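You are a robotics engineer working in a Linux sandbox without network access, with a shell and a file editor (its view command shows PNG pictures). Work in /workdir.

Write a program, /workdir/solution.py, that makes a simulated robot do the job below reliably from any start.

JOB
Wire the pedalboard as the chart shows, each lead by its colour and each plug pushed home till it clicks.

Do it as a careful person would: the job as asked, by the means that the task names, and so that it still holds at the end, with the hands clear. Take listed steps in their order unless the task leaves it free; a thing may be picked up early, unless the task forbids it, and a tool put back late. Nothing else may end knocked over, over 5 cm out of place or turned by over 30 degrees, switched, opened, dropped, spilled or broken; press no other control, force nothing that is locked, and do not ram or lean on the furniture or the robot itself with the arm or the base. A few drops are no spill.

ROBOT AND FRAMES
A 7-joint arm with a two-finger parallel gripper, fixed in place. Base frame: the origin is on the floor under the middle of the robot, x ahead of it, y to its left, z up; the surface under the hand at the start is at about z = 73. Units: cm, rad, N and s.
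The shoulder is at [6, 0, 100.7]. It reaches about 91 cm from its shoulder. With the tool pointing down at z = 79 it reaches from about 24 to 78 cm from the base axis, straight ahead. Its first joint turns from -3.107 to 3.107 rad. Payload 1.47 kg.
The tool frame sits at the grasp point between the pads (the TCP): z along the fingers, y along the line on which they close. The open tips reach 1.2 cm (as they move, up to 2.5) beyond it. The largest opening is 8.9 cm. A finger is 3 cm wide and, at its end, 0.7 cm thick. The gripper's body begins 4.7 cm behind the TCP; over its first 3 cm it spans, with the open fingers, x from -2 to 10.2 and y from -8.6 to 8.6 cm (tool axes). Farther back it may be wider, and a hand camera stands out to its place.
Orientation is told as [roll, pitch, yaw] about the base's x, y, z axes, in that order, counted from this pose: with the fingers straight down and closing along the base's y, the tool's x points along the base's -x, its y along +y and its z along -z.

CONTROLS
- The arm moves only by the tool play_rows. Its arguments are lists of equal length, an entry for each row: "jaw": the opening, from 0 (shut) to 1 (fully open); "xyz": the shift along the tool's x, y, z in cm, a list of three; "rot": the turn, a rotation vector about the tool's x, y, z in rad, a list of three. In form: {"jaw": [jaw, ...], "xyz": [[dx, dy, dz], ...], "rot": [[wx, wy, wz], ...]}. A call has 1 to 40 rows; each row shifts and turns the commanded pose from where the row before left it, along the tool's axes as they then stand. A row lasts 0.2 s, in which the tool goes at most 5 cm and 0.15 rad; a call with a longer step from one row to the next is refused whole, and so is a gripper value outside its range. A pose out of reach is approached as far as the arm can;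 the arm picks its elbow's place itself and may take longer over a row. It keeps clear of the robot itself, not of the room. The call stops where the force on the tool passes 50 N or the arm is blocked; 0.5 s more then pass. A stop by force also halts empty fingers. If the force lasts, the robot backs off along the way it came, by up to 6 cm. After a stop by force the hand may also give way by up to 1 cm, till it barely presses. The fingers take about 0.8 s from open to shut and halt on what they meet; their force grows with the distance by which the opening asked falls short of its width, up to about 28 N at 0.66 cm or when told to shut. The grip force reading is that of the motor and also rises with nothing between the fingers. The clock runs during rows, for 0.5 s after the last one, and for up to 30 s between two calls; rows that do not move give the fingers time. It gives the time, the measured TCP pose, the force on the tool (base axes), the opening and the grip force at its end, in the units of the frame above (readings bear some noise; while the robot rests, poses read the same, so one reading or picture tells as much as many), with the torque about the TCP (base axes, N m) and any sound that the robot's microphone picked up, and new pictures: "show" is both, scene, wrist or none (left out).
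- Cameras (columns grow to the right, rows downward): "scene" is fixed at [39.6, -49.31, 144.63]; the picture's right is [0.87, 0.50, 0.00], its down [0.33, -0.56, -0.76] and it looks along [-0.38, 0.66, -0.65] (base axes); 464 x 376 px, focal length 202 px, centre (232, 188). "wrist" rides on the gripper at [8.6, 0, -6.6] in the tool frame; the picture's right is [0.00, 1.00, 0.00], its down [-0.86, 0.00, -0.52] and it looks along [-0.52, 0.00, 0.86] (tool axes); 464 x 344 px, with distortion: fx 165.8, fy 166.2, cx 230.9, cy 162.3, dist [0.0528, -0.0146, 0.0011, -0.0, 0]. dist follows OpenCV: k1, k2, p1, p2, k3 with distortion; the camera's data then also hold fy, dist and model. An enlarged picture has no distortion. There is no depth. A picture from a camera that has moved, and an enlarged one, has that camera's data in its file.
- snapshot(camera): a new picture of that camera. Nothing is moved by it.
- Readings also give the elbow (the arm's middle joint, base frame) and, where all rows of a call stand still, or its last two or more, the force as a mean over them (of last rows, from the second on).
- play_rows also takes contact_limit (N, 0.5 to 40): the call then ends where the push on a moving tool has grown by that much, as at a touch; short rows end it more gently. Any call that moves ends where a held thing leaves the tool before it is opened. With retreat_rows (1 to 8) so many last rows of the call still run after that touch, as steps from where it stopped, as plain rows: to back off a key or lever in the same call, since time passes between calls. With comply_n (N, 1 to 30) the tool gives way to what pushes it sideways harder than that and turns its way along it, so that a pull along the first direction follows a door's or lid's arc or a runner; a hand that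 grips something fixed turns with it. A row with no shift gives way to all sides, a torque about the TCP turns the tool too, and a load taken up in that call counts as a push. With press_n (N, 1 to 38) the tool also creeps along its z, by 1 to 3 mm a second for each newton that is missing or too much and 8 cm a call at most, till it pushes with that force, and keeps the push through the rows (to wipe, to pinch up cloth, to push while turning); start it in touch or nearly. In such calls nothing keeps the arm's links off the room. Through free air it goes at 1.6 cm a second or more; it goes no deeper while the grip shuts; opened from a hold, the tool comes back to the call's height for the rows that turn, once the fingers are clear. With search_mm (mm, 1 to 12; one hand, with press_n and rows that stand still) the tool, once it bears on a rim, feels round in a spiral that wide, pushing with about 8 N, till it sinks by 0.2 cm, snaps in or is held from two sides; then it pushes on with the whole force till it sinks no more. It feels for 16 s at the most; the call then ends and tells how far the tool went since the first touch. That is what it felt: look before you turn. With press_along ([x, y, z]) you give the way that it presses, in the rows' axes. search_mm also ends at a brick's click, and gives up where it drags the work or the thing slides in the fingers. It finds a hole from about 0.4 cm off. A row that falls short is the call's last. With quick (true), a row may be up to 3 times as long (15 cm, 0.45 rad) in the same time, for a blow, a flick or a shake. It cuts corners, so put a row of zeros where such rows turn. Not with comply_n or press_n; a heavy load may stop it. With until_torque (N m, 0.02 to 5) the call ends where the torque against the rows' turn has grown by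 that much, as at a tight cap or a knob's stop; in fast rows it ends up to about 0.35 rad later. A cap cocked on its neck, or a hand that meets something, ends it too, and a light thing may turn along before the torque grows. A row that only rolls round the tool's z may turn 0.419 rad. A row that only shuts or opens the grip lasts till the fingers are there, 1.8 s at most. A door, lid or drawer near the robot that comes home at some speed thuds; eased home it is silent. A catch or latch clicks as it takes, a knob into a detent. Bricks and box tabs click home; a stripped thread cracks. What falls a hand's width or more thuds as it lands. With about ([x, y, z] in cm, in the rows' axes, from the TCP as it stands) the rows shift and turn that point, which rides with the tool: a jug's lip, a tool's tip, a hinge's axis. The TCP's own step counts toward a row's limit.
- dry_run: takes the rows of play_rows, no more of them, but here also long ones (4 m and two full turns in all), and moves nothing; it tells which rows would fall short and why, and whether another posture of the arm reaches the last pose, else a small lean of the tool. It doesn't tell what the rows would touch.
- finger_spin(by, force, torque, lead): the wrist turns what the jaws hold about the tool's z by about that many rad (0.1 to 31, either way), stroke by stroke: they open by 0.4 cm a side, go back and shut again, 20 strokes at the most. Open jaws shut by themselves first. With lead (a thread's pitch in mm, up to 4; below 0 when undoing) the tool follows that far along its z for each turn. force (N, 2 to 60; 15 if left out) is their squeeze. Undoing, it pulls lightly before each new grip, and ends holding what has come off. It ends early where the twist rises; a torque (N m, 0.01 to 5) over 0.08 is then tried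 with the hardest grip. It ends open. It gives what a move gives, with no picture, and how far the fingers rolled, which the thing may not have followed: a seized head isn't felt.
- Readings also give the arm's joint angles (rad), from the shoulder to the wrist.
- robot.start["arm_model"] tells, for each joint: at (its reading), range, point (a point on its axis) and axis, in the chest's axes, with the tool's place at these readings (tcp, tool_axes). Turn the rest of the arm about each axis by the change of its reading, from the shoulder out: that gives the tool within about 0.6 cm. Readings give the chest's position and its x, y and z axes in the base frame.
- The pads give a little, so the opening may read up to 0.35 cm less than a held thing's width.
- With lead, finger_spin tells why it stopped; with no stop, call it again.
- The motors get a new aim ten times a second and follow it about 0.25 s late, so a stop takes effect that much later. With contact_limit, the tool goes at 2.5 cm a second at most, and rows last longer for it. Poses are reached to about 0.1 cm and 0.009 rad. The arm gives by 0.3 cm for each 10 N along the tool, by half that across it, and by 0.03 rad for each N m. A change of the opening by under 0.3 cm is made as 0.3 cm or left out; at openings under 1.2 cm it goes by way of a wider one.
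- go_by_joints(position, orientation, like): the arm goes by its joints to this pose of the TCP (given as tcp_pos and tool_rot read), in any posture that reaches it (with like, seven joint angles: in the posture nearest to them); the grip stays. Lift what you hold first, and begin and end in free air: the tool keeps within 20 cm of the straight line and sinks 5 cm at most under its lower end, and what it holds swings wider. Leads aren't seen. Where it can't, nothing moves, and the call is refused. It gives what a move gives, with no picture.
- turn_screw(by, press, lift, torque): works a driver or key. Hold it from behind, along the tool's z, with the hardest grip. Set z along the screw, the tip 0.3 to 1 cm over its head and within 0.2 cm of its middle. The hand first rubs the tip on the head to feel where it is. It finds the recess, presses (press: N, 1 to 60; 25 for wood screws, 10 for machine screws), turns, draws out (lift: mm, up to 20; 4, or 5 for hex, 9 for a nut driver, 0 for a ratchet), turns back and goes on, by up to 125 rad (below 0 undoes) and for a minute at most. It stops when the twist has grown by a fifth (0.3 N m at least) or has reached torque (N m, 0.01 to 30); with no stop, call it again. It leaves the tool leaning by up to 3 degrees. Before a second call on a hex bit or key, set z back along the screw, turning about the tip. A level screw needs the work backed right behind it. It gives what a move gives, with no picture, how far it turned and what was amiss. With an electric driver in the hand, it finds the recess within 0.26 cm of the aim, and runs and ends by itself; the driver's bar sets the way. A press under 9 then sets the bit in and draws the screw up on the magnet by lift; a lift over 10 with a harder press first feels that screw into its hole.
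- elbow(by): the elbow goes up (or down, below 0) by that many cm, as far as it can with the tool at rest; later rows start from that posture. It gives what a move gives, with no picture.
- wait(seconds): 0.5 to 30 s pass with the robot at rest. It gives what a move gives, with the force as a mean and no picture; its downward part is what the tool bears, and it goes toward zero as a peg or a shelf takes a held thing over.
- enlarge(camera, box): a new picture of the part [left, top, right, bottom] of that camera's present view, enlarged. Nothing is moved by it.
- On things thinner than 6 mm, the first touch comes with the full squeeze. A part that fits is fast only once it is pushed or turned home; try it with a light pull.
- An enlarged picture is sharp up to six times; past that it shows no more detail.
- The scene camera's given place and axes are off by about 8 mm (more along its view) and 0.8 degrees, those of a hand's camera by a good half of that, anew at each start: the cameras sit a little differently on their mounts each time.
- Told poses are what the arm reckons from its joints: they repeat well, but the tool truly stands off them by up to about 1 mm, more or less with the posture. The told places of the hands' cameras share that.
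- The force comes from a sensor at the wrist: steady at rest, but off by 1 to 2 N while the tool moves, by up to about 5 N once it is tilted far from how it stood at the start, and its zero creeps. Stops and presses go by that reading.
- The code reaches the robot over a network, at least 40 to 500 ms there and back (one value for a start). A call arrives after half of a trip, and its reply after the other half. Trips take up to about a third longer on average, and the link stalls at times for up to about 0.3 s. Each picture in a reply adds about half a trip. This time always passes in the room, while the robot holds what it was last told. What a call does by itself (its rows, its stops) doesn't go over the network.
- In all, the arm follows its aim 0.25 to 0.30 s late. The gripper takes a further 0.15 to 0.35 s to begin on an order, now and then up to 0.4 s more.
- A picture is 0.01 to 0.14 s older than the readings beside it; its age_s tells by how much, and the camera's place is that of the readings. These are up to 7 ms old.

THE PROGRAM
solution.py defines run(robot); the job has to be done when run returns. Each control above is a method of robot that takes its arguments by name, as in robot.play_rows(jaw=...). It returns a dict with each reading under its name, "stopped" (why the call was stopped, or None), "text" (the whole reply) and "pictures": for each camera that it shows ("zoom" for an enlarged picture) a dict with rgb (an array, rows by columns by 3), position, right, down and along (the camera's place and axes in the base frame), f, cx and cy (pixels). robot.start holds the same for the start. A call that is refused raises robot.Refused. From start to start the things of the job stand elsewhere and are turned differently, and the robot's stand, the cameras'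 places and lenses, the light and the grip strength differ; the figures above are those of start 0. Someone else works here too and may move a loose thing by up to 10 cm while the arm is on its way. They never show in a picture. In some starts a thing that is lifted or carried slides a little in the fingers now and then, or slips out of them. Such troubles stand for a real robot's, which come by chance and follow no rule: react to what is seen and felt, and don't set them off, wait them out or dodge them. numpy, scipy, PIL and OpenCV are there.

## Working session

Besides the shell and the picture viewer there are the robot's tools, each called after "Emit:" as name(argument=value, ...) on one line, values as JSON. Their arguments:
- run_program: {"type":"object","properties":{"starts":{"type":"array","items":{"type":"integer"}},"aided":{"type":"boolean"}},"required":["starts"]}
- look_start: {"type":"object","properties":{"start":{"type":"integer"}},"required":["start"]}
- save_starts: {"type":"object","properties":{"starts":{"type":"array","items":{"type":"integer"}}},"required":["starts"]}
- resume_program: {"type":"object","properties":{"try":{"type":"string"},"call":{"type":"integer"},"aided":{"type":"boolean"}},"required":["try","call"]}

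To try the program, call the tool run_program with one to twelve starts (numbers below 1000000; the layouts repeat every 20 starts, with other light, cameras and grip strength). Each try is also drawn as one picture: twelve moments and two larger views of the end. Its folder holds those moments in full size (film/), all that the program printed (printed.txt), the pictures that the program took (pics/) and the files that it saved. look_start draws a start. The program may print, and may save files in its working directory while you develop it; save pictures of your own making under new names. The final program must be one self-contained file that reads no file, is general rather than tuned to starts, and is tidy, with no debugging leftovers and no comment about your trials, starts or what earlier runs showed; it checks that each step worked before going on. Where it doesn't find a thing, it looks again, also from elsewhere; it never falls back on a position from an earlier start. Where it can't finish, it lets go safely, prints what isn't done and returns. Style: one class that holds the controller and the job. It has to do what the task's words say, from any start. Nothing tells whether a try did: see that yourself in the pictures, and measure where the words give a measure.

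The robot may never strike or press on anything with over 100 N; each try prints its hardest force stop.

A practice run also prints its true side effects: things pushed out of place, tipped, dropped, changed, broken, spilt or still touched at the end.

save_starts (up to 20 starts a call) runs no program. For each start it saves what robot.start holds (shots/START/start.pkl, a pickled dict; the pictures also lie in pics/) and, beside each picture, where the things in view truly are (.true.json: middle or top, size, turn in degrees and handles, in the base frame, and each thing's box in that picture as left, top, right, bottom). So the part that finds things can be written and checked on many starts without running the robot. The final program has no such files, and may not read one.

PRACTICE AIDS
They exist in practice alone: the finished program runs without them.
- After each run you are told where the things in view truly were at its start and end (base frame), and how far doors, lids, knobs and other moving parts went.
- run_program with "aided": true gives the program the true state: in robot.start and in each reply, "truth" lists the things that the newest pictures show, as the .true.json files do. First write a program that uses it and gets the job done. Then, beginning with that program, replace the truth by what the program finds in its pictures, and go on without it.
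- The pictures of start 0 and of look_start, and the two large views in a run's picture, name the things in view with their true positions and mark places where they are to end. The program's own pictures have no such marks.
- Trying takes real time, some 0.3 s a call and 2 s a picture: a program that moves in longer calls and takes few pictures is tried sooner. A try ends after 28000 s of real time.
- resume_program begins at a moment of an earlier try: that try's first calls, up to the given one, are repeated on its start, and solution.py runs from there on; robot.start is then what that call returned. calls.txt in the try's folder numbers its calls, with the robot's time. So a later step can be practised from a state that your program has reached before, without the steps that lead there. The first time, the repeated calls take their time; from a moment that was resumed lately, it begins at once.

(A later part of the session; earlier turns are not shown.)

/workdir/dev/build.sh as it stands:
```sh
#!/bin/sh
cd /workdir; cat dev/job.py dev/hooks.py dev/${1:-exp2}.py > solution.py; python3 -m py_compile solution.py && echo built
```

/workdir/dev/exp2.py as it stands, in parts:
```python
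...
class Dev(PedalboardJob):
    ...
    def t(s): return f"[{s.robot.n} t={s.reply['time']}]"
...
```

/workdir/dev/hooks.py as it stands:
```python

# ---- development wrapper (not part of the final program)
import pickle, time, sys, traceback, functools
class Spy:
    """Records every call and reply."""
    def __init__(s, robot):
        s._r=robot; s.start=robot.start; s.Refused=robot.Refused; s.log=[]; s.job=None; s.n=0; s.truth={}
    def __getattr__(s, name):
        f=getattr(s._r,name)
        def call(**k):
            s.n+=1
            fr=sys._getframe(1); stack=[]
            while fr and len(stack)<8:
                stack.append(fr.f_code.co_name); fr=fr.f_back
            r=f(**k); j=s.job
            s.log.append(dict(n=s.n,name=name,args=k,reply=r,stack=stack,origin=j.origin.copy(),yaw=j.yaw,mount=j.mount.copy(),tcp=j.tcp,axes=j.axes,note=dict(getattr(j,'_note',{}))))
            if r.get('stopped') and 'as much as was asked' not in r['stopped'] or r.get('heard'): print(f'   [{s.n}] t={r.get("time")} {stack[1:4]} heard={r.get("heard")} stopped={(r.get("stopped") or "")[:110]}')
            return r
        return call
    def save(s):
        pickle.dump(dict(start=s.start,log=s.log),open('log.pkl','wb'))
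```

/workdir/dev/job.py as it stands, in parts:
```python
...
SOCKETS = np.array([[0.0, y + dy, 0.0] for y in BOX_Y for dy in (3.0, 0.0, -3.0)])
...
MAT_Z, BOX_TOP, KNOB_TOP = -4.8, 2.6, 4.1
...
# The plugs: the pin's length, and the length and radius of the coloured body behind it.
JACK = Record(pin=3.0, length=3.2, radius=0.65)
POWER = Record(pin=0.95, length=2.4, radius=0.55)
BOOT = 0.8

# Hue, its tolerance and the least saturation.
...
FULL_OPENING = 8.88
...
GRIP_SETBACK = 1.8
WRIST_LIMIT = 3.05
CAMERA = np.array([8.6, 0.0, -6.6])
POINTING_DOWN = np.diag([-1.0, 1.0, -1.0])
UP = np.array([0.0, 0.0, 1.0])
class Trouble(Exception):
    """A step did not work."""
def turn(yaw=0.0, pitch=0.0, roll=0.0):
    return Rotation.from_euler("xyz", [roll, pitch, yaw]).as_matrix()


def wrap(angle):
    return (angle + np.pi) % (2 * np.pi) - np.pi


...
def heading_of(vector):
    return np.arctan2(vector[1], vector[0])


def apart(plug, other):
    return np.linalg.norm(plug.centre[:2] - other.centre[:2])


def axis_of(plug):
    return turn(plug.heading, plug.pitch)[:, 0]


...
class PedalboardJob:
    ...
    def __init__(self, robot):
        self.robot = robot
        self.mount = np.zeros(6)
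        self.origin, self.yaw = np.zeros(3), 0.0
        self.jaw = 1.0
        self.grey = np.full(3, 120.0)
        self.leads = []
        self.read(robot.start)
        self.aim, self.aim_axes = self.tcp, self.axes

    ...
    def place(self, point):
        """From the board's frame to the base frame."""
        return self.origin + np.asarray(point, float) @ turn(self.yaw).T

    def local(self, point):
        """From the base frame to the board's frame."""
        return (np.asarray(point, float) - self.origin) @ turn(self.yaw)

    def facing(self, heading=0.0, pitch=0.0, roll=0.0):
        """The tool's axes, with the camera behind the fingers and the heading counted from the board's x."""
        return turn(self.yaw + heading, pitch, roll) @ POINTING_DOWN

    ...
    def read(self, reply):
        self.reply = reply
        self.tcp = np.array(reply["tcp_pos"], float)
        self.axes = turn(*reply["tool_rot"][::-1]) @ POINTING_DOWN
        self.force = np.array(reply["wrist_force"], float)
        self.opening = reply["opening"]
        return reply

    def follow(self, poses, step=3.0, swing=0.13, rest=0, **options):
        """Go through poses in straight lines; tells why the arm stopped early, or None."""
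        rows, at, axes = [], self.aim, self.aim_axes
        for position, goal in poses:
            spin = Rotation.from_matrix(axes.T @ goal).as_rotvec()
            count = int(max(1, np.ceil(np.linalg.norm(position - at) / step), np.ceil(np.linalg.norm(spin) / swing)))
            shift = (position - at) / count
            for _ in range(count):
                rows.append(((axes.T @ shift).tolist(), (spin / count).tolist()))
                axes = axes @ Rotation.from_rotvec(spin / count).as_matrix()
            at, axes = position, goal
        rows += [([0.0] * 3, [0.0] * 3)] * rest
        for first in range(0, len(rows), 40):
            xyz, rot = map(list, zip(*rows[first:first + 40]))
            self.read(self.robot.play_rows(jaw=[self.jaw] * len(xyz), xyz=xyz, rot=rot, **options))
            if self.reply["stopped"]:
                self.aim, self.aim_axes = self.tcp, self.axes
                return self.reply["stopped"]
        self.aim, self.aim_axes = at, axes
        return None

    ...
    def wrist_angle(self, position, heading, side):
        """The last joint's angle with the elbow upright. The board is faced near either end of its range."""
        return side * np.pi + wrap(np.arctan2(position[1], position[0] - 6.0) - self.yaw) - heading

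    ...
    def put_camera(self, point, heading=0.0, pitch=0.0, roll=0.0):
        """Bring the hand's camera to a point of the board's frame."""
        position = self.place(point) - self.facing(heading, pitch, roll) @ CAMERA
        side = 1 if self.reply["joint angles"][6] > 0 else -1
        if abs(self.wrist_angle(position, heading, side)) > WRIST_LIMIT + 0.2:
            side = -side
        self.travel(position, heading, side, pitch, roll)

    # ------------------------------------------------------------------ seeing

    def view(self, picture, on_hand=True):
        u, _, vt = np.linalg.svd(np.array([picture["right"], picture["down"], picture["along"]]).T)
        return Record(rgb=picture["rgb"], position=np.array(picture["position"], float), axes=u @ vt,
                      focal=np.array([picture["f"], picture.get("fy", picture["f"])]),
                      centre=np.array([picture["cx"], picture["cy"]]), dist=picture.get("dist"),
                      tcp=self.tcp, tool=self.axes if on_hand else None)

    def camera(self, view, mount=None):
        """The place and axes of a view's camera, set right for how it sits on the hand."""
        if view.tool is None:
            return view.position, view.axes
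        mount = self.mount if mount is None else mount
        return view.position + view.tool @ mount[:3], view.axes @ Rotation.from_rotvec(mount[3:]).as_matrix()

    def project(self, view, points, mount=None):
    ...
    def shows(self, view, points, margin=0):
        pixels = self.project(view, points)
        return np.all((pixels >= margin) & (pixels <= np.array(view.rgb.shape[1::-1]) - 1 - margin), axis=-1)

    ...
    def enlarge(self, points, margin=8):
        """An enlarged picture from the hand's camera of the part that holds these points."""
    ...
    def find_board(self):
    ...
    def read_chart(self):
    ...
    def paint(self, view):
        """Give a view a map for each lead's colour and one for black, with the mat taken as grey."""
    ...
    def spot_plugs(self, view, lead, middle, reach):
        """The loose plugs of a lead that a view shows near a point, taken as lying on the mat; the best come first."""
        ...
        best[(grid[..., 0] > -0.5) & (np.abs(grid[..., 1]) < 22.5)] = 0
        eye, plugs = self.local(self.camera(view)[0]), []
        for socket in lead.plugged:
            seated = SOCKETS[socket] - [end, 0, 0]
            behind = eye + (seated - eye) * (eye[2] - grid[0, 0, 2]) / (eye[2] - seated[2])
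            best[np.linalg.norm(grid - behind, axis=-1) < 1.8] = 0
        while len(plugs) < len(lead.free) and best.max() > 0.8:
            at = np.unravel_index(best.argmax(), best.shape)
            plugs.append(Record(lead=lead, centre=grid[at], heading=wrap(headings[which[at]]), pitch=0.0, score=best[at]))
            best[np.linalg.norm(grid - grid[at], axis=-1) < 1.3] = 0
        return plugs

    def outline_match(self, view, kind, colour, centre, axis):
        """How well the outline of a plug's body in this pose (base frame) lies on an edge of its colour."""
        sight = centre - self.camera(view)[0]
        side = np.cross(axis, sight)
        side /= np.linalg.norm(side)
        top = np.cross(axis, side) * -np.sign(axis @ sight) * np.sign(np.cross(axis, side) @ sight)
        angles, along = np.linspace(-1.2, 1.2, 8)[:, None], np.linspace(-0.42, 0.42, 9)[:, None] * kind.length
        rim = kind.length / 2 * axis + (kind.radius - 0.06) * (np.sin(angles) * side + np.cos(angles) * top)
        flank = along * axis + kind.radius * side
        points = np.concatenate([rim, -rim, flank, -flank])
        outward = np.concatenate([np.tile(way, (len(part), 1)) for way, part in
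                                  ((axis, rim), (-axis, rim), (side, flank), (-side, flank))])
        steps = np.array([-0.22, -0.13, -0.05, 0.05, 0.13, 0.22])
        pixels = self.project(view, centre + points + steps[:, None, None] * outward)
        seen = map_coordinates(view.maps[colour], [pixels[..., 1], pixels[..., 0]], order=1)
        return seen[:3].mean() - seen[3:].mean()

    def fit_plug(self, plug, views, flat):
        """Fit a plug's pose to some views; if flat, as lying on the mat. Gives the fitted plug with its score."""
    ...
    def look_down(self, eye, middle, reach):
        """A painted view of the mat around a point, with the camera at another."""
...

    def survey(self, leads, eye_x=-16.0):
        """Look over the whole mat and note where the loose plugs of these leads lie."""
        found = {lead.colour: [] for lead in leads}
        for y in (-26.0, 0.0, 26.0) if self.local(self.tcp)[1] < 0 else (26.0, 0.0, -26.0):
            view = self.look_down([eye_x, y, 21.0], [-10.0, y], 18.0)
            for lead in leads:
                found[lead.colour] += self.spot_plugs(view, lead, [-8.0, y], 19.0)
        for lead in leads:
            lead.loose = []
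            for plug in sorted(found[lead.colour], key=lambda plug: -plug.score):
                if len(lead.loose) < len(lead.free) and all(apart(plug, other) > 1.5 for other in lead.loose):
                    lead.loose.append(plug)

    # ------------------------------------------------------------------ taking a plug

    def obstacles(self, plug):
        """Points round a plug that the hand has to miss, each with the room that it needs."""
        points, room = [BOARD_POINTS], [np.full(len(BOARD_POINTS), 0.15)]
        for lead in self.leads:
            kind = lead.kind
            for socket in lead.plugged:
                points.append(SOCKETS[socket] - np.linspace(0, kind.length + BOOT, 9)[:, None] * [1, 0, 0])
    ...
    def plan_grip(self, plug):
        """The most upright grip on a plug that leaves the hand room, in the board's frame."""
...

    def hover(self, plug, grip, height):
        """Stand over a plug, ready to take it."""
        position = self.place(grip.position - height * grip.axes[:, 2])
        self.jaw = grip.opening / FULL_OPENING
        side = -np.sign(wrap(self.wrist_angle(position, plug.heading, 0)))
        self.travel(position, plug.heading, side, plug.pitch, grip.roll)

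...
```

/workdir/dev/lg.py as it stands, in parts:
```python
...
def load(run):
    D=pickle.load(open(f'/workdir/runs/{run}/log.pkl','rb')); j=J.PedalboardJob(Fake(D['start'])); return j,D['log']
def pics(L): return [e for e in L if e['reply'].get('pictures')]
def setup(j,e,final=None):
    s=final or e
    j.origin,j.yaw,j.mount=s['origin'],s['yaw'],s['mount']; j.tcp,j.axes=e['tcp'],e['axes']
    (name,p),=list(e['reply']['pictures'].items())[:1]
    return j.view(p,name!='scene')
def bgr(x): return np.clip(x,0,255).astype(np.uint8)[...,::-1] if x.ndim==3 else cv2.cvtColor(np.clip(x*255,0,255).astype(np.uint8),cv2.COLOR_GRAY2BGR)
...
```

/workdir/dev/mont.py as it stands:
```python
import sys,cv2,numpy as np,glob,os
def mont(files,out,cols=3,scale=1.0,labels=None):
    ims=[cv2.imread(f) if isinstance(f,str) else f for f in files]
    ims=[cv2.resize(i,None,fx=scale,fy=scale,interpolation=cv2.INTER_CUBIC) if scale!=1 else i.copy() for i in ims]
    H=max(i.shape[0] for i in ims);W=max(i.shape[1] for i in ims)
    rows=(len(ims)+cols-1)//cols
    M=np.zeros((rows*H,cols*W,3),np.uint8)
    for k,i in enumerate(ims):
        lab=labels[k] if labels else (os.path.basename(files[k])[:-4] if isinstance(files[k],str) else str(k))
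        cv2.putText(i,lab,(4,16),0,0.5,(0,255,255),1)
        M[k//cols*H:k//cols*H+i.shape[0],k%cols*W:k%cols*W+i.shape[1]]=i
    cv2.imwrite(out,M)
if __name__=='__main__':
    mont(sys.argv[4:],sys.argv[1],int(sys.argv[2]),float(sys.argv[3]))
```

View /workdir/dev/b.png

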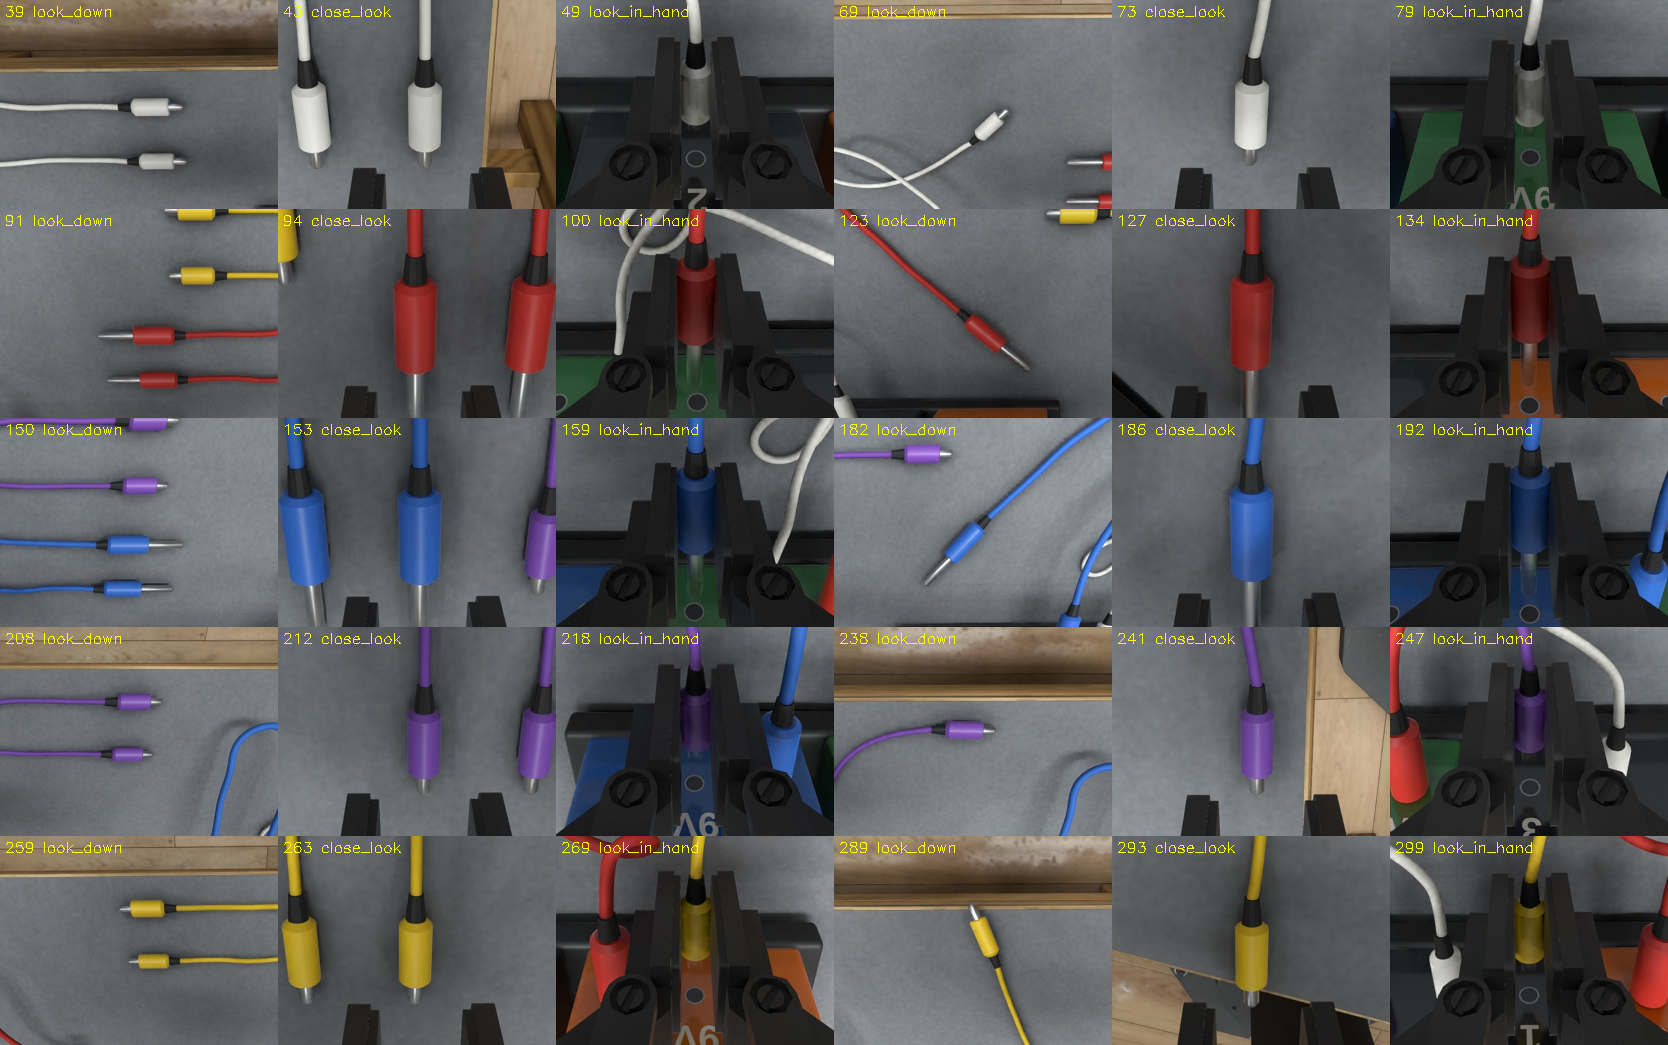

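```bash
cd /workdir/dev; python3 - <<'E'
from lg import *
for r in ('008_start18','008_start7'):
    j,L=load(r); print(L[-1]['reply']['text']); print(L[-1]['reply'].keys())
j,L=load('009_start18')
import collections
print(collections.Counter(l.split(':')[0] for e in L for l in e['reply']['text'].split('\n')))
print({e['reply']['text'] for e in L if e['name']=='go_by_joints'}.pop())
print([ (e['n'],e['reply'].get('joints allow')) for e in L if e['reply'].get('joints allow')][:3])
E
```

```text
time: 45.1
tcp_pos: [32.69, 46.36, 104.19]
tool_rot: [-0.004, -0.347, 0.78]
wrist_force: [0.4, -0.3, 0.0]
torque: [0.04, 0.05, 0.03]
opening: 8.87
grasp_force: 0.0
joint angles: [-0.478, -0.478, 1.358, 1.981, 0.508, 0.956, 3.068]
elbow: [-2.71, 10.3, 127.19]
out of reach, approached as far as the arm can: row 4 (row 4: the arm would meet the robot's body; short by 2.5 cm and 0.035 rad)
joints allow a turn about the tool's z of: [0.0, -6.283]
chest position: [0.0, 0.0, 100.71]
chest axes: [[1.0, 0.0001, 0.0], [-0.0001, 1.0, 0.0], [0.0, 0.0, 1.0]]
dict_keys(['stopped', 'text', 'time', 'tcp_pos', 'tool_rot', 'wrist_force', 'torque', 'opening', 'grasp_force', 'joint angles', 'elbow', 'out of reach, approached as far as the arm can', "joints allow a turn about the tool's z of", 'chest position', 'chest axes', 'truth', 'pictures'])
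time: 49.6
tcp_pos: [34.71, 64.36, 103.26]
tool_rot: [0.0, -0.321, 0.789]
wrist_force: [1.0, -0.6, -0.5]
torque: [0.08, 0.1, 0.04]
opening: 8.88
grasp_force: 0.1
joint angles: [1.791, 1.307, -1.902, 1.035, 1.531, 1.665, 3.058]
elbow: [4.8, 28.31, 109.99]
out of reach, approached as far as the arm can: row 4 (row 4: joint 7 at its end (1 is at the shoulder); short by 0.6 cm and 0.017 rad)
joints allow a turn about the tool's z of: [0.0, -6.109]
chest position: [0.01, 0.01, 100.7]
chest axes: [[1.0, 0.0002, -0.0001], [-0.0002, 1.0, 0.0], [0.0001, 0.0, 1.0]]
dict_keys(['stopped', 'text', 'time', 'tcp_pos', 'tool_rot', 'wrist_force', 'torque', 'opening', 'grasp_force', 'joint angles', 'elbow', 'out of reach, approached as far as the arm can', "joints allow a turn about the tool's z of", 'chest position', 'chest axes', 'truth', 'pictures'])
Counter({'time': 251, 'tcp_pos': 251, 'tool_rot': 251, 'wrist_force': 251, 'torque': 251, 'opening': 251, 'grasp_force': 251, 'joint angles': 251, 'elbow': 251, 'chest position': 251, 'chest axes': 251, "joints allow a turn about the tool's z of": 224, 'mean force': 29, '1.51 times; it has an f, cx and cy of its own': 10, 'heard': 10, '5.54 times; it has an f, cx and cy of its own': 6, '1.50 times; it has an f, cx and cy of its own': 5, '3.94 times; it has an f, cx and cy of its own': 4, '5.48 times; it has an f, cx and cy of its own': 4, '2.71 times; it has an f, cx and cy of its own': 4, '2.73 times; it has an f, cx and cy of its own': 3, '3.37 times; it has an f, cx and cy of its own': 3, '3.81 times; it has an f, cx and cy of its own': 3, 'taken': 2, '3.98 times; it has an f, cx and cy of its own': 2, '1.61 times; it has an f, cx and cy of its own': 2, '2.28 times; it has an f, cx and cy of its own': 1, '2.25 times; it has an f, cx and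 cy of its own': 1, '2.34 times; it has an f, cx and cy of its own': 1, '2.81 times; it has an f, cx and cy of its own': 1, '2.41 times; it has an f, cx and cy of its own': 1, '2.62 times; it has an f, cx and cy of its own': 1, '2.64 times; it has an f, cx and cy of its own': 1, '1.99 times; it has an f, cx and cy of its own': 1, '2.75 times; it has an f, cx and cy of its own': 1, '3.85 times; it has an f, cx and cy of its own': 1, '1.60 times; it has an f, cx and cy of its own': 1})
time: 519.1
tcp_pos: [46.32, 11.62, 92.84]
tool_rot: [0.002, -0.004, 0.787]
wrist_force: [-0.2, 0.1, -0.5]
torque: [-0.01, -0.04, -0.02]
opening: 1.97
grasp_force: 0.0
joint angles: [0.19, -0.122, 0.086, 2.29, 0.017, 0.97, 2.62]
elbow: [7.51, 0.8, 130.41]
chest position: [0.0, 0.0, 100.71]
chest axes: [[1.0, 0.0, 0.0], [0.0, 1.0, 0.0], [0.0, 0.0, 1.0]]
[]
```

```bash
cd /workdir/dev; python3 - <<'E'
from lg import *
j,L=load('009_start18'); P=pics(L)
ims=[]
for n,col,c,h in ((212,'purple',[-13.49,-19.66,-4.25],1.57),(208,'purple',[-13.49,-19.66,-4.25],1.57),(94,'red',[-9.24,19.05,-4.15],-1.57),(91,'red',[-9.24,19.05,-4.15],-1.57)):
    e=[e for e in P if e['n']==n][0]; v=setup(j,e)
    k=J.JACK if col=='red' else J.POWER
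    R=J.turn(h); circ=np.array([[0,np.cos(a),np.sin(a)] for a in np.linspace(0,2*np.pi,40)])
    cs=[j.project(v,j.place(c+(circ*r+[x,0,0])@R.T)) for x,r in ((k.length/2,k.radius),(-k.length/2,k.radius),(-k.length/2-.8,.28),(k.length/2+k.pin,.3))]
    al=np.concatenate(cs); lo=np.maximum(al.min(0)-10,0).astype(int); hi=(al.max(0)+10).astype(int)
    s=700/max(hi-lo)
    im=cv2.resize(bgr(v.rgb)[lo[1]:hi[1],lo[0]:hi[0]].copy(),None,fx=s,fy=s,interpolation=cv2.INTER_CUBIC)
    for q in cs: cv2.polylines(im,[((q-lo+.5)*s-.5).round().astype(np.int32)],False,(0,255,0),1)
    ims.append(im if im.shape[0]>im.shape[1] else cv2.rotate(im,0))
mont(ims,'a.png',4,1)
E
```

```text
(no output)
```

View /workdir/dev/a.png

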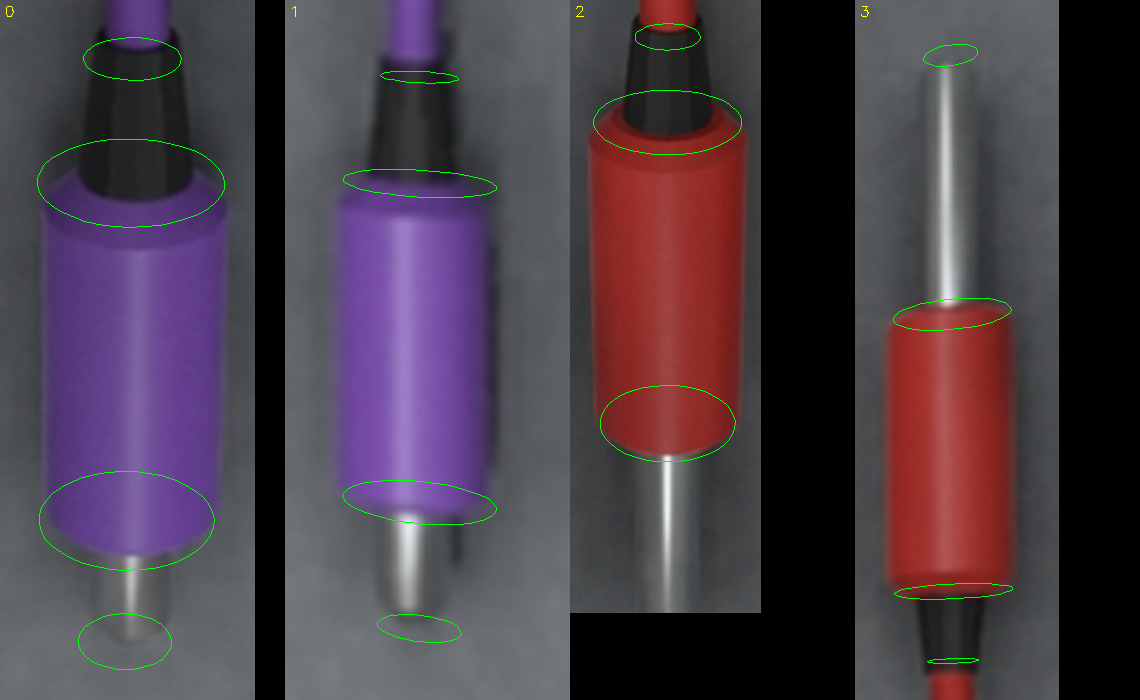

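```bash
cd /workdir/dev; python3 - <<'E'
s=open('job.py').read()
old=s[s.index("        sight = centre - self.camera(view)[0]"):s.index("        steps = np.array([-0.22")]
new='''        to_eye = self.camera(view)[0] - centre
        side = np.cross(axis, to_eye)
        side /= np.linalg.norm(side)
        points, outward = [], []
        for sign in (1, -1):
            end_on_show = sign * (axis @ to_eye) > kind.length / 2
            radius = STEM_RADIUS if end_on_show else kind.radius - 0.09
            angles = np.linspace(-0.22, 0.22, 7)[:, None] / radius
            points += [sign * kind.length / 2 * axis + radius * (np.sin(angles) * side + np.cos(angles) * np.cross(side, axis)),
                       np.linspace(-0.38, 0.4, 9)[:, None] * kind.length * axis + sign * kind.radius * side]
            outward += [sign * axis] * 7 + [sign * side] * 9
        points, outward = np.concatenate(points), np.array(outward)
'''
s=s.replace(old,new).replace("BOOT = 0.8\n","BOOT, STEM_RADIUS = 0.85, 0.33\n")
open('job.py','w').write(s)
E
cat > t7.py <<'E'
from lg import *
np.set_printoptions(precision=2,suppress=True,linewidth=200)
j,L=load(sys.argv[1]); P=[e for e in pics(L) if 'close_look' in e['stack']]
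for a,b in zip(P[:-1],P[1:]):
    if 'look_down' not in a['stack'] or 'look_down' in b['stack']: continue
    V=[j.paint(setup(j,e)) for e in (a,b)]
    T=[(np.linalg.norm(np.array(t['centre'])[:2]-b['tcp'][:2]),t) for t in b['reply']['truth'] if 'plug' in t['name']]; t=min(T,key=lambda x:x[0])[1]
    k=J.JACK if 'jack' in t['name'] else J.POWER; col=t['name'].split()[0]
    lead=J.Record(colour=col,kind=k,free=[0,1],plugged=[]); c=j.local(t['centre'])
    p=min(j.spot_plugs(V[0],lead,c,5),key=lambda p:np.linalg.norm(p.centre-c))
    p=j.fit_plug(p,V[:1],True); o=[]
    for f in (j.fit_plug(p,V,True),j.fit_plug(p,V,False)):
        o.append(f"{f.centre} h{f.heading:.2f} p{f.pitch:.2f} s{f.score:.2f} err {f.centre+J.axis_of(f)*(k.pin-.8)/2-c}")
    print(col[:3],*o)
E
python3 t7.py 009_start18
```

```text
whi [-17.23   7.31  -4.25] h1.57 p0.00 s0.90 err [ 0.1  -0.06  0.1 ] [-17.23   7.31  -4.23] h1.57 p-0.01 s0.90 err [ 0.1  -0.07  0.12]
whi [-12.22   8.16  -4.25] h2.27 p0.00 s0.94 err [ 0.03 -0.01  0.1 ] [-12.22   8.17  -4.28] h2.24 p-0.05 s0.94 err [0.04 0.01 0.07]
red [-9.24 19.1  -4.15] h-1.58 p0.00 s0.89 err [ 0.08  0.02 -0.  ] [-9.25 19.19 -3.92] h-1.57 p0.01 s0.93 err [0.08 0.11 0.22]
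red [-5.77 15.72 -4.15] h0.83 p0.00 s0.85 err [ 0.05 -0.02 -0.  ] [-5.84 15.69 -3.98] h0.83 p0.01 s0.91 err [-0.01 -0.06  0.16]
blu [ -9.29 -20.08  -4.15] h1.57 p0.00 s0.86 err [ 0.    0.02 -0.  ] [ -9.31 -20.13  -4.06] h1.57 p-0.04 s0.89 err [-0.01 -0.02  0.13]
blu [ -7.49 -16.12  -4.15] h-0.71 p0.00 s0.83 err [ 0.09 -0.09 -0.  ] [ -7.54 -16.05  -3.95] h-0.70 p0.01 s0.88 err [ 0.05 -0.02  0.18]
pur [-13.49 -19.72  -4.25] h1.58 p0.00 s0.93 err [ 0.05 -0.08  0.1 ] [-13.5  -19.77  -4.12] h1.57 p-0.01 s0.97 err [ 0.03 -0.13  0.23]
pur [-17.64 -19.62  -4.25] h1.55 p0.00 s0.96 err [ 0.06 -0.06 -0.  ] [-17.66 -19.65  -4.16] h1.55 p-0.03 s0.99 err [ 0.05 -0.08  0.09]
yel [-13.43  22.71  -4.25] h-1.57 p0.00 s0.93 err [ 0.13 -0.01  0.1 ] [-13.45  22.78  -4.13] h-1.57 p-0.05 s0.95 err [0.12 0.06 0.23]
yel [-17.63  21.65  -4.25] h-2.83 p0.00 s0.96 err [ 0.1  -0.04  0.1 ] [-17.63  21.65  -4.22] h-2.83 p-0.01 s0.97 err [ 0.1  -0.04  0.13]
```

```bash
cd /workdir/dev; python3 - <<'E'
s=open('job.py').read()
s=s.replace("JACK = Record(pin=3.0, length=3.2, radius=0.65)","JACK = Record(pin=3.0, length=3.2, radius=0.67)")
# ---- moving
old=s[s.index("    def follow(self, poses"):s.index("    # ------------------------------------------------------------------ seeing")]
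new='''    def rows(self, poses, step, swing):
        """Rows that lead through some poses in straight lines, from the pose last asked for."""
        rows, at, axes = [], self.aim, self.aim_axes
        for position, goal in poses:
            spin = Rotation.from_matrix(axes.T @ goal).as_rotvec()
            count = int(max(1, np.ceil(np.linalg.norm(position - at) / step), np.ceil(np.linalg.norm(spin) / swing)))
            shift = (position - at) / count
            for _ in range(count):
                rows.append(((axes.T @ shift).tolist(), (spin / count).tolist()))
                axes = axes @ Rotation.from_rotvec(spin / count).as_matrix()
            at, axes = position, goal
        return rows

    def arguments(self, rows):
        return dict(jaw=[self.jaw] * len(rows), xyz=[row[0] for row in rows], rot=[row[1] for row in rows])

    def follow(self, poses, step=3.0, swing=0.13, **options):
        """Go through some poses; tells why the arm stopped early, or None."""
        rows = self.rows(poses, step, swing)
        for first in range(0, len(rows), 40):
            reply = self.read(self.robot.play_rows(**self.arguments(rows[first:first + 40]), **options))
            if reply["stopped"] or OUT_OF_REACH in reply["text"]:
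                self.aim, self.aim_axes = self.tcp, self.axes
                return reply["stopped"] or OUT_OF_REACH
        self.aim, self.aim_axes = poses[-1]
        return None

    def go(self, position, axes=None, **options):
        return self.follow([(np.asarray(position, float), self.aim_axes if axes is None else axes)], **options)

    def can_follow(self, poses):
        self._dry = self.robot.dry_run(**self.arguments(self.rows(poses, 8.0, 0.3)))
        return "short" not in self._dry["text"]

    def open_to(self, width):
        self.jaw = width / FULL_OPENING
        self.go(self.aim)

    def bearing(self, position):
        """The direction from the shoulder to a place, counted from the board's x."""
        return wrap(heading_of(position - SHOULDER) - self.yaw)

    def travel(self, position, heading, side, pitch=0.0, roll=0.0):
        """With an empty hand, go high over the work to a pose.

        The hand faces the board near either end of its last joint's range; side, 1 or -1, tells which end.
        """
        safe = self.origin[2] + 14.0
        if self.tcp[2] < safe - 0.5:
            self.go([*self.aim[:2], safe])
        above = np.array([*position[:2], max(position[2], safe)])
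        wrist, joints = side * np.pi + self.bearing(above) - heading, self.reply["joint angles"]
        if abs(joints[6] - wrist) > 2.4 or abs(joints[2]) > 0.7:
            self.wind_wrist(above, np.clip(wrist, -2.7, 2.7))
        axes = self.facing(heading, pitch, roll)
        stopped = self.follow([(above, axes), (position, axes)], step=4.0)
        if stopped and stopped != OUT_OF_REACH:
            raise Trouble(f"the arm was stopped on its way ({stopped})")

    def wind_wrist(self, near, angle):
        """Go by the joints to an easy posture near a place, with the elbow up and the last joint at an angle."""
        azimuth = heading_of(near - SHOULDER)
        distance = np.clip(np.linalg.norm((near - SHOULDER)[:2]), 36.0, 55.0)
        position = np.array([*(SHOULDER + distance * turn(azimuth)[:, 0])[:2], near[2]])
        yaw = float(wrap(azimuth - angle - np.pi))
        try:
            self.read(self.robot.go_by_joints(position=position.tolist(), orientation=[0.0, 0.0, yaw],
                                              like=[float(azimuth), -0.1, 0.0, 2.1, 0.0, 1.1, float(angle)]))
        except self.robot.Refused as refusal:
            raise Trouble(f"the wrist could not be wound round ({refusal})")
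        self.aim, self.aim_axes = position, turn(yaw) @ POINTING_DOWN
        if self.reply["stopped"]:
            self.aim, self.aim_axes = self.tcp, self.axes

    def put_camera(self, point, heading=0.0, pitch=0.0, roll=0.0, slack=0.3):
        """Bring the hand's camera to a point of the board's frame. The heading may give way by the slack."""
        side = 1 if self.reply["joint angles"][6] > 0 else -1
        position = self.place(point) - self.facing(heading, pitch, roll) @ CAMERA
        excess = side * (self.bearing(position) - heading) + 0.2
        if excess > slack:
            side = -side
        heading += side * max(side * (self.bearing(position) - heading) + 0.2, 0.0)
        self.travel(self.place(point) - self.facing(heading, pitch, roll) @ CAMERA, heading, side, pitch, roll)

'''
s=s.replace(old,new)
s=s.replace("WRIST_LIMIT = 3.05\n",'''SHOULDER = np.array([6.0, 0.0, 100.7])
OUT_OF_REACH = "out of reach"
''')
s=s.replace('''        side = 1 if self.reply["joint angles"][6] > 0 else -1
        excess = abs(self.wrist_angle(self.place(eye), 0.0, side)) - 2.95
        self.put_camera(eye, side * excess if 0 < excess < 0.6 else 0.0)
''','''        self.put_camera(eye, slack=0.6)
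''')
s=s.replace("        self.leads = []\n","        self.leads = []\n        self.held = None\n")
old=s[s.index("    def hover(self, plug"):]
new='''    def hover(self, plug, socket):
        """Stand over a plug, ready to take it, with the wrist wound to suit its socket if there is a choice."""
        grip = self.plan_grip(plug)
        position = self.place(grip.position - 6.0 * grip.axes[:, 2])
        askew = plug.heading - self.bearing(position)
        side = np.sign(askew) if abs(askew) > 0.2 else -1 if self.bearing(self.place(SOCKETS[socket])) > 0 else 1
        self.jaw = grip.opening / FULL_OPENING
        self.travel(position, plug.heading, side, plug.pitch, grip.roll)

    def close_look(self, plug, socket):
        """Measure a plug's pose from two sides; the hand ends over it."""
        lead = plug.lead
        eye = plug.centre + [-5.0, -5.0 if plug.centre[1] > 20 else 5.0 * np.sign(plug.centre[1] or 1), 0.0]
        first = self.look_down([*eye[:2], 17.0], plug.centre, 9.0)
        self.note_plugs(first, plug.centre, 9.0)
        plug = min(lead.loose, key=lambda other: apart(plug, other), default=None)
        if plug is None or plug.view is not first:
            raise Trouble("the plug is not where it was")
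        plug = self.fit_plug(plug, [first], flat=True)
        self.hover(plug, socket)
        around = plug.centre + np.array([[x, y, 0.0] for x in (-3.5, 3.5) for y in (-3.5, 3.5)]) @ turn(plug.heading).T
        second = self.paint(self.enlarge(self.place(around), margin=0))
        flat, free = (self.fit_plug(plug, [first, second], flat) for flat in (True, False))
        self._fits = flat, free
        off_mat = free.centre[2] > flat.centre[2] + 0.3 or abs(free.pitch) > 0.12
        plug = free if off_mat and free.score > flat.score + 0.08 else flat
        if plug.score < 0.55:
            raise Trouble("the plug is not where it was")
        return plug

    def take(self, plug):
        """Grip a plug that the hand stands over."""
        grip, kind = self.plan_grip(plug), plug.lead.kind
        position, axes = self.place(grip.position), turn(self.yaw) @ grip.axes
        self.go(position - 4.0 * axes[:, 2], axes)
        self.go(position, axes, step=0.4, contact_limit=5.0)
        if np.linalg.norm(position - self.tcp) > 0.25:
            raise Trouble("something is in the way of the fingers")
        self.open_to(0.0)
        if abs(self.opening - 2 * kind.radius) > 0.25:
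            raise Trouble("the fingers did not close on the plug")
        self.held = Record(kind=kind, colour=plug.lead.colour, heading=plug.heading,
                           centre=(self.place(plug.centre) - self.tcp) @ self.axes * [1, 0, 1])
        plug.lead.loose = [other for other in plug.lead.loose if apart(plug, other) > 1.0]

    # ------------------------------------------------------------------ carrying a plug

    def holding(self, centre, heading=0.0):
        """The hand's pose that puts the held plug, level, at a point of the board's frame."""
        axes = self.facing(heading)
        return self.place(centre) - axes @ self.held.centre, axes

    def way_over(self, centre, heading, height):
        """Poses that lift the held plug clear of the plugged ones and bring it over a place, at a height."""
        held, forward = self.held, turn(self.yaw)[:, 0]
        tip = self.local(self.aim + self.aim_axes @ (held.centre - [held.kind.length / 2 + held.kind.pin, 0, 0]))
        raised = self.aim - self.aim_axes[:, 2] * (0.8 if tip[2] < -2 else 0.0)
        back = raised + forward * (min(-4.5 - tip[0], 0.0) if abs(tip[1]) < 23 and tip[2] < -2 else 0.0)
        over, _ = self.holding([*centre[:2], height], heading)
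        lifted = np.array([*(back - self.aim_axes[:, 2])[:2], over[2]])
        return [(place, self.aim_axes) for place in (raised, back, lifted)] + [
            (lifted + part * (over - lifted), self.facing(held.heading + part * (heading - held.heading)))
            for part in (0.25, 0.5, 0.75, 1.0)]

    def move_held(self, poses, heading, **options):
        stopped = self.follow(poses, **options)
        self.held.heading = heading + wrap(heading_of(-self.aim_axes[:, 0]) - self.yaw - heading)
        if self.opening < self.held.kind.radius:
            self.held = None
            raise Trouble("the plug slipped out of the fingers")
        if stopped:
            raise Trouble(f"the plug was held up on its way ({stopped})")

    def set_down(self, lead, near):
        """Lay the held plug on the mat near a point, turned so that the wrist can take it wound either way."""
        kind = self.held.kind
        centre = np.array([np.clip(near[0], -14.0, -7.5 - kind.pin), near[1], MAT_Z + kind.radius])
        heading = self.bearing(self.place(centre))
        heading -= 0.1 * np.sign(self.reply["joint angles"][6])
        low = self.local(self.tcp)[2] < 0 and np.linalg.norm(self.local(self.tcp) - centre) < 8
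        self.move_held(self.way_over(centre, heading, -2.5 if low else 3.0), heading, step=1.5)
        self.go(*self.holding(centre + 0.03 * UP, heading), step=0.4, contact_limit=4.0)
        self.let_go()
        lead.loose.append(Record(lead=lead, centre=centre, heading=heading, pitch=0.0, view=None))

    def look_in_hand(self):
        points = [self.tcp + self.axes @ (self.held.centre + [x, y, 0.0]) for x in (-7.0, 3.5) for y in (-2, 2)]
        return self.enlarge(points, margin=0)

    # ------------------------------------------------------------------ plugging in

    def push_home(self, socket):
        """Push the held plug straight into its socket; tells whether it clicked."""
        kind, forward = self.held.kind, turn(self.yaw)[:, 0]
        home, axes = self.holding(SOCKETS[socket] - [kind.length / 2, 0.0, 0.0])
        shift = np.zeros(3)
        for gap in (0.8, 0.3):
            lag = self.aim - self.tcp
            shift = 0.5 * (shift + lag - (lag @ forward) * forward)
            self.go(home + shift - (kind.pin + gap) * forward, axes, step=0.3)
        rest, depth = self.force, -kind.pin + 0.2
        while depth < 1.2:
            depth += 0.6 if depth < -0.5 else 0.25
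            self.go(home + shift + depth * forward, step=0.2)
            push = (rest - self.force) @ forward
            self._push = depth, (self.tcp - home) @ turn(self.yaw), (self.force - rest) @ turn(self.yaw)
            if self.reply.get("heard"):
                return True
            if push > 24:
                break
        self.go(home - (kind.pin + 1.4) * forward, axes, step=0.5)
        return False

    def let_go(self):
        """Take any push off, open the fingers and rise."""
        self.go(self.tcp)
        self.open_to(2 * self.held.kind.radius + 0.8)
        self.held = None
        back = self.aim + 0.2 * self.aim_axes[:, 0]
        self.follow([(back, self.aim_axes), (back + 6.0 * UP, self.aim_axes)], step=1.5)

    def choose(self, lead):
        """The plug to take next and its socket, so that the lead's ends don't cross."""
        options = []
        for plug in lead.loose:
            others = [other for other in lead.loose if other is not plug]
            on_left = bool(others) and np.cross(axis_of(plug), plug.centre - others[0].centre)[2] > 0
            socket = min(lead.free) if on_left else max(lead.free)
            cost = np.linalg.norm(plug.centre - SOCKETS[socket]) + 100 * self.plan_grip(plug).cost
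            options.append((cost, plug, socket))
        return min(options, key=lambda option: option[0])[1:]

    def plug_in(self, lead):
        """Try to bring one plug of a lead home."""
        if not lead.loose:
            self.survey()
        if not lead.loose:
            raise Trouble("no loose plug was found")
        guess, socket = self.choose(lead)
        plug = self.close_look(guess, socket)
        self.take(plug)
        self.look_in_hand()
        kind = lead.kind
        ready = SOCKETS[socket] - [kind.length / 2 + kind.pin + 1.4, 0.0, 0.0]
        way = self.way_over(ready - [2.6, 0.0, 0.0], 0.0, 3.0) + [self.holding(ready + 3.0 * UP)]
        if not self.can_follow(way + [self.holding(ready), self.holding(SOCKETS[socket])]):
            return self.set_down(lead, plug.centre)
        self.move_held(way, 0.0, step=1.5, swing=0.12)
        self.move_held([self.holding(ready)], 0.0, step=0.5, contact_limit=8.0)
        self.look_in_hand()
        if not self.push_home(socket):
            raise Trouble("the plug did not click")
        self.let_go()
        lead.free.remove(socket)
        lead.plugged.append(socket)

    def recover(self, lead):
        """After a step has failed: lay down what is held, or else open the fingers, and rise."""
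        if self.held:
            try:
                return self.set_down(lead, self.local(self.tcp))
            except Trouble:
                self.held = None
        self.open_to(max(self.opening, 2.0))
        self.go(self.aim - 5.0 * self.aim_axes[:, 2], step=1.5)

    def turn_of(self, lead):
        """Soft leads that lie where the stiff ones will arch go first, the other soft ones last."""
        aside = np.mean([abs(plug.centre[1]) for plug in lead.loose] or [40.0])
        return 1 if lead.kind is JACK else 0 if aside < 13 else 2, aside

    def run(self):
        self.find_board()
        self.read_chart()
        self.survey()
        for lead in sorted(self.leads, key=self.turn_of):
            for _ in range(7):
                try:
                    if lead.free:
                        self.plug_in(lead)
                except Trouble as trouble:
                    print(f"{lead.colour} lead: {trouble}")
                    self.recover(lead)
        self.put_camera([-16.0, 0.0, 25.0])
        self.enlarge(self.place([[x, y, MAT_Z] for x in (-20, 2) for y in (-22, 22)]))
'''
s=s.replace(old,new)
old=s[s.index("    def survey(self, leads"):s.index("    # ------------------------------------------------------------------ taking a plug")]
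new='''    def note_plugs(self, view, middle, reach):
        """Bring the list of loose plugs up to date with what a view shows near a point."""
        for lead in self.leads:
            if lead.free:
                seen = self.spot_plugs(view, lead, middle, reach + 2.0)
                elsewhere = [plug for plug in lead.loose if all(apart(plug, other) > 1.5 for other in seen)
                             and (np.abs(plug.centre - middle)[:2].max() > reach - 2.0
                                  or not self.shows(view, self.place(plug.centre), 20))]
                lead.loose = (seen + elsewhere)[:len(lead.free)]

    def survey(self, eye_x=-16.0):
        """Look over the whole mat for loose plugs."""
        for y in (-24.0, 0.0, 24.0) if self.local(self.tcp)[1] < 0 else (24.0, 0.0, -24.0):
            middle = np.array([-8.0, y, MAT_Z])
            self.note_plugs(self.look_down([eye_x, 0.85 * y, 21.0], middle, 17.0), middle, 17.0)

'''
s=s.replace(old,new)
s=s.replace("heading=wrap(headings[which[at]]), pitch=0.0, score=best[at]))","heading=wrap(headings[which[at]]), pitch=0.0, view=view))")
open('job.py','w').write(s)
E
cat > exp2.py <<'E'
np.set_printoptions(precision=2,suppress=True,linewidth=220)
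class Dev(PedalboardJob):
    def tr(s,colour,near):
        for e in s.robot.log[::-1]:
            T=e['reply'].get('truth')
            if T:
                c=[s.local(t['centre']) for t in T if t['name'].startswith(colour) and 'plug' in t['name']]
                return min([near-x for x in c],key=np.linalg.norm) if c else None
    def t(s): return f"[{s.robot.n} t={s.reply['time']:.0f}]"
    def calibrate(s,sg):
        r=super().calibrate(sg); print(s.t(),'board',r,s.origin,round(s.yaw,4),s.mount.round(3).tolist()); return r
    def survey(s,*a,**k):
        super().survey(*a,**k); print(s.t(),'survey',' '.join(f"{l.colour[0]}{p.centre[:2].round(1)}h{p.heading:.1f}" for l in s.leads for p in l.loose))
    def close_look(s,*a):
        s._fits=()
        try: return super().close_look(*a)
        finally:
            if s._fits:
                f,g=s._fits; k=f.lead.kind; print(s.t(),'fit',f.lead.colour,f.centre[:2],f"h{f.heading:.2f} s{f.score:.2f} | dz{g.centre[2]-f.centre[2]:.2f} p{g.pitch:.2f} s{g.score:.2f}",'err',s.tr(f.lead.colour,f.centre+axis_of(f)*(k.pin-.8)/2))
    def take(s,p):
        g=s.plan_grip(p)
        try: return super().take(p)
        finally: print(s.t(),f'  take roll {g.roll} gap {g.gap:.2f} open {s.opening}',s.local(s.tcp)-g.position,'j7',s.reply['joint angles'][6])
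    def can_follow(s,p):
        r=super().can_follow(p)
        if not r or s.robot.n<60: print('  dry',r,s._dry['text'][:300].replace('\n',' / '))
        return r
    def set_down(s,l,n): print(s.t(),'  set down',n); return super().set_down(l,n)
    def look_in_hand(s):
        held=s.held.centre; s._note={'held':held.copy(),'colour':s.held.colour}
        v=super().look_in_hand(); s._note={}
        k=s.held.kind; c=s.local(s.tcp+s.axes@(held-[(k.pin-.8)/2,0,0])); e=s.tr(s.held.colour,c)
        if c[2]>-2 or (e is not None and np.linalg.norm(e)>.25): print(s.t(),'  in hand',held,'at',c,'err',e,'open',s.opening,'q',np.round(s.reply['joint angles'],1)[[0,2,6]])
        return v
    def push_home(s,so):
        n=s.robot.n; r=super().push_home(so); print(s.t(),'  push',so,r,f'{s._push[0]:.2f}',*s._push[1:],'max',max(np.linalg.norm(e['reply']['wrist_force']) for e in s.robot.log[n:] if e['name']=='play_rows').round(1)); return r
def run(robot):
    import contextlib,io
    spy=Spy(robot); j=Dev(spy); spy.job=j
    with open('dev.txt','w') as f, contextlib.redirect_stdout(f):
        try: j.run()
        finally: spy.save()
    T=open('dev.txt').read().split('\n')
    print('left',[(l.colour,l.free) for l in j.leads if l.free],[t[:60] for t in T if ' lead: ' in t])
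E
sed -i "s/ or r.get('heard'): print/ or r.get('heard') not in (None,'snap') or 'out of reach' in r['text']: print/" hooks.py
./build.sh
```

```text
built
```

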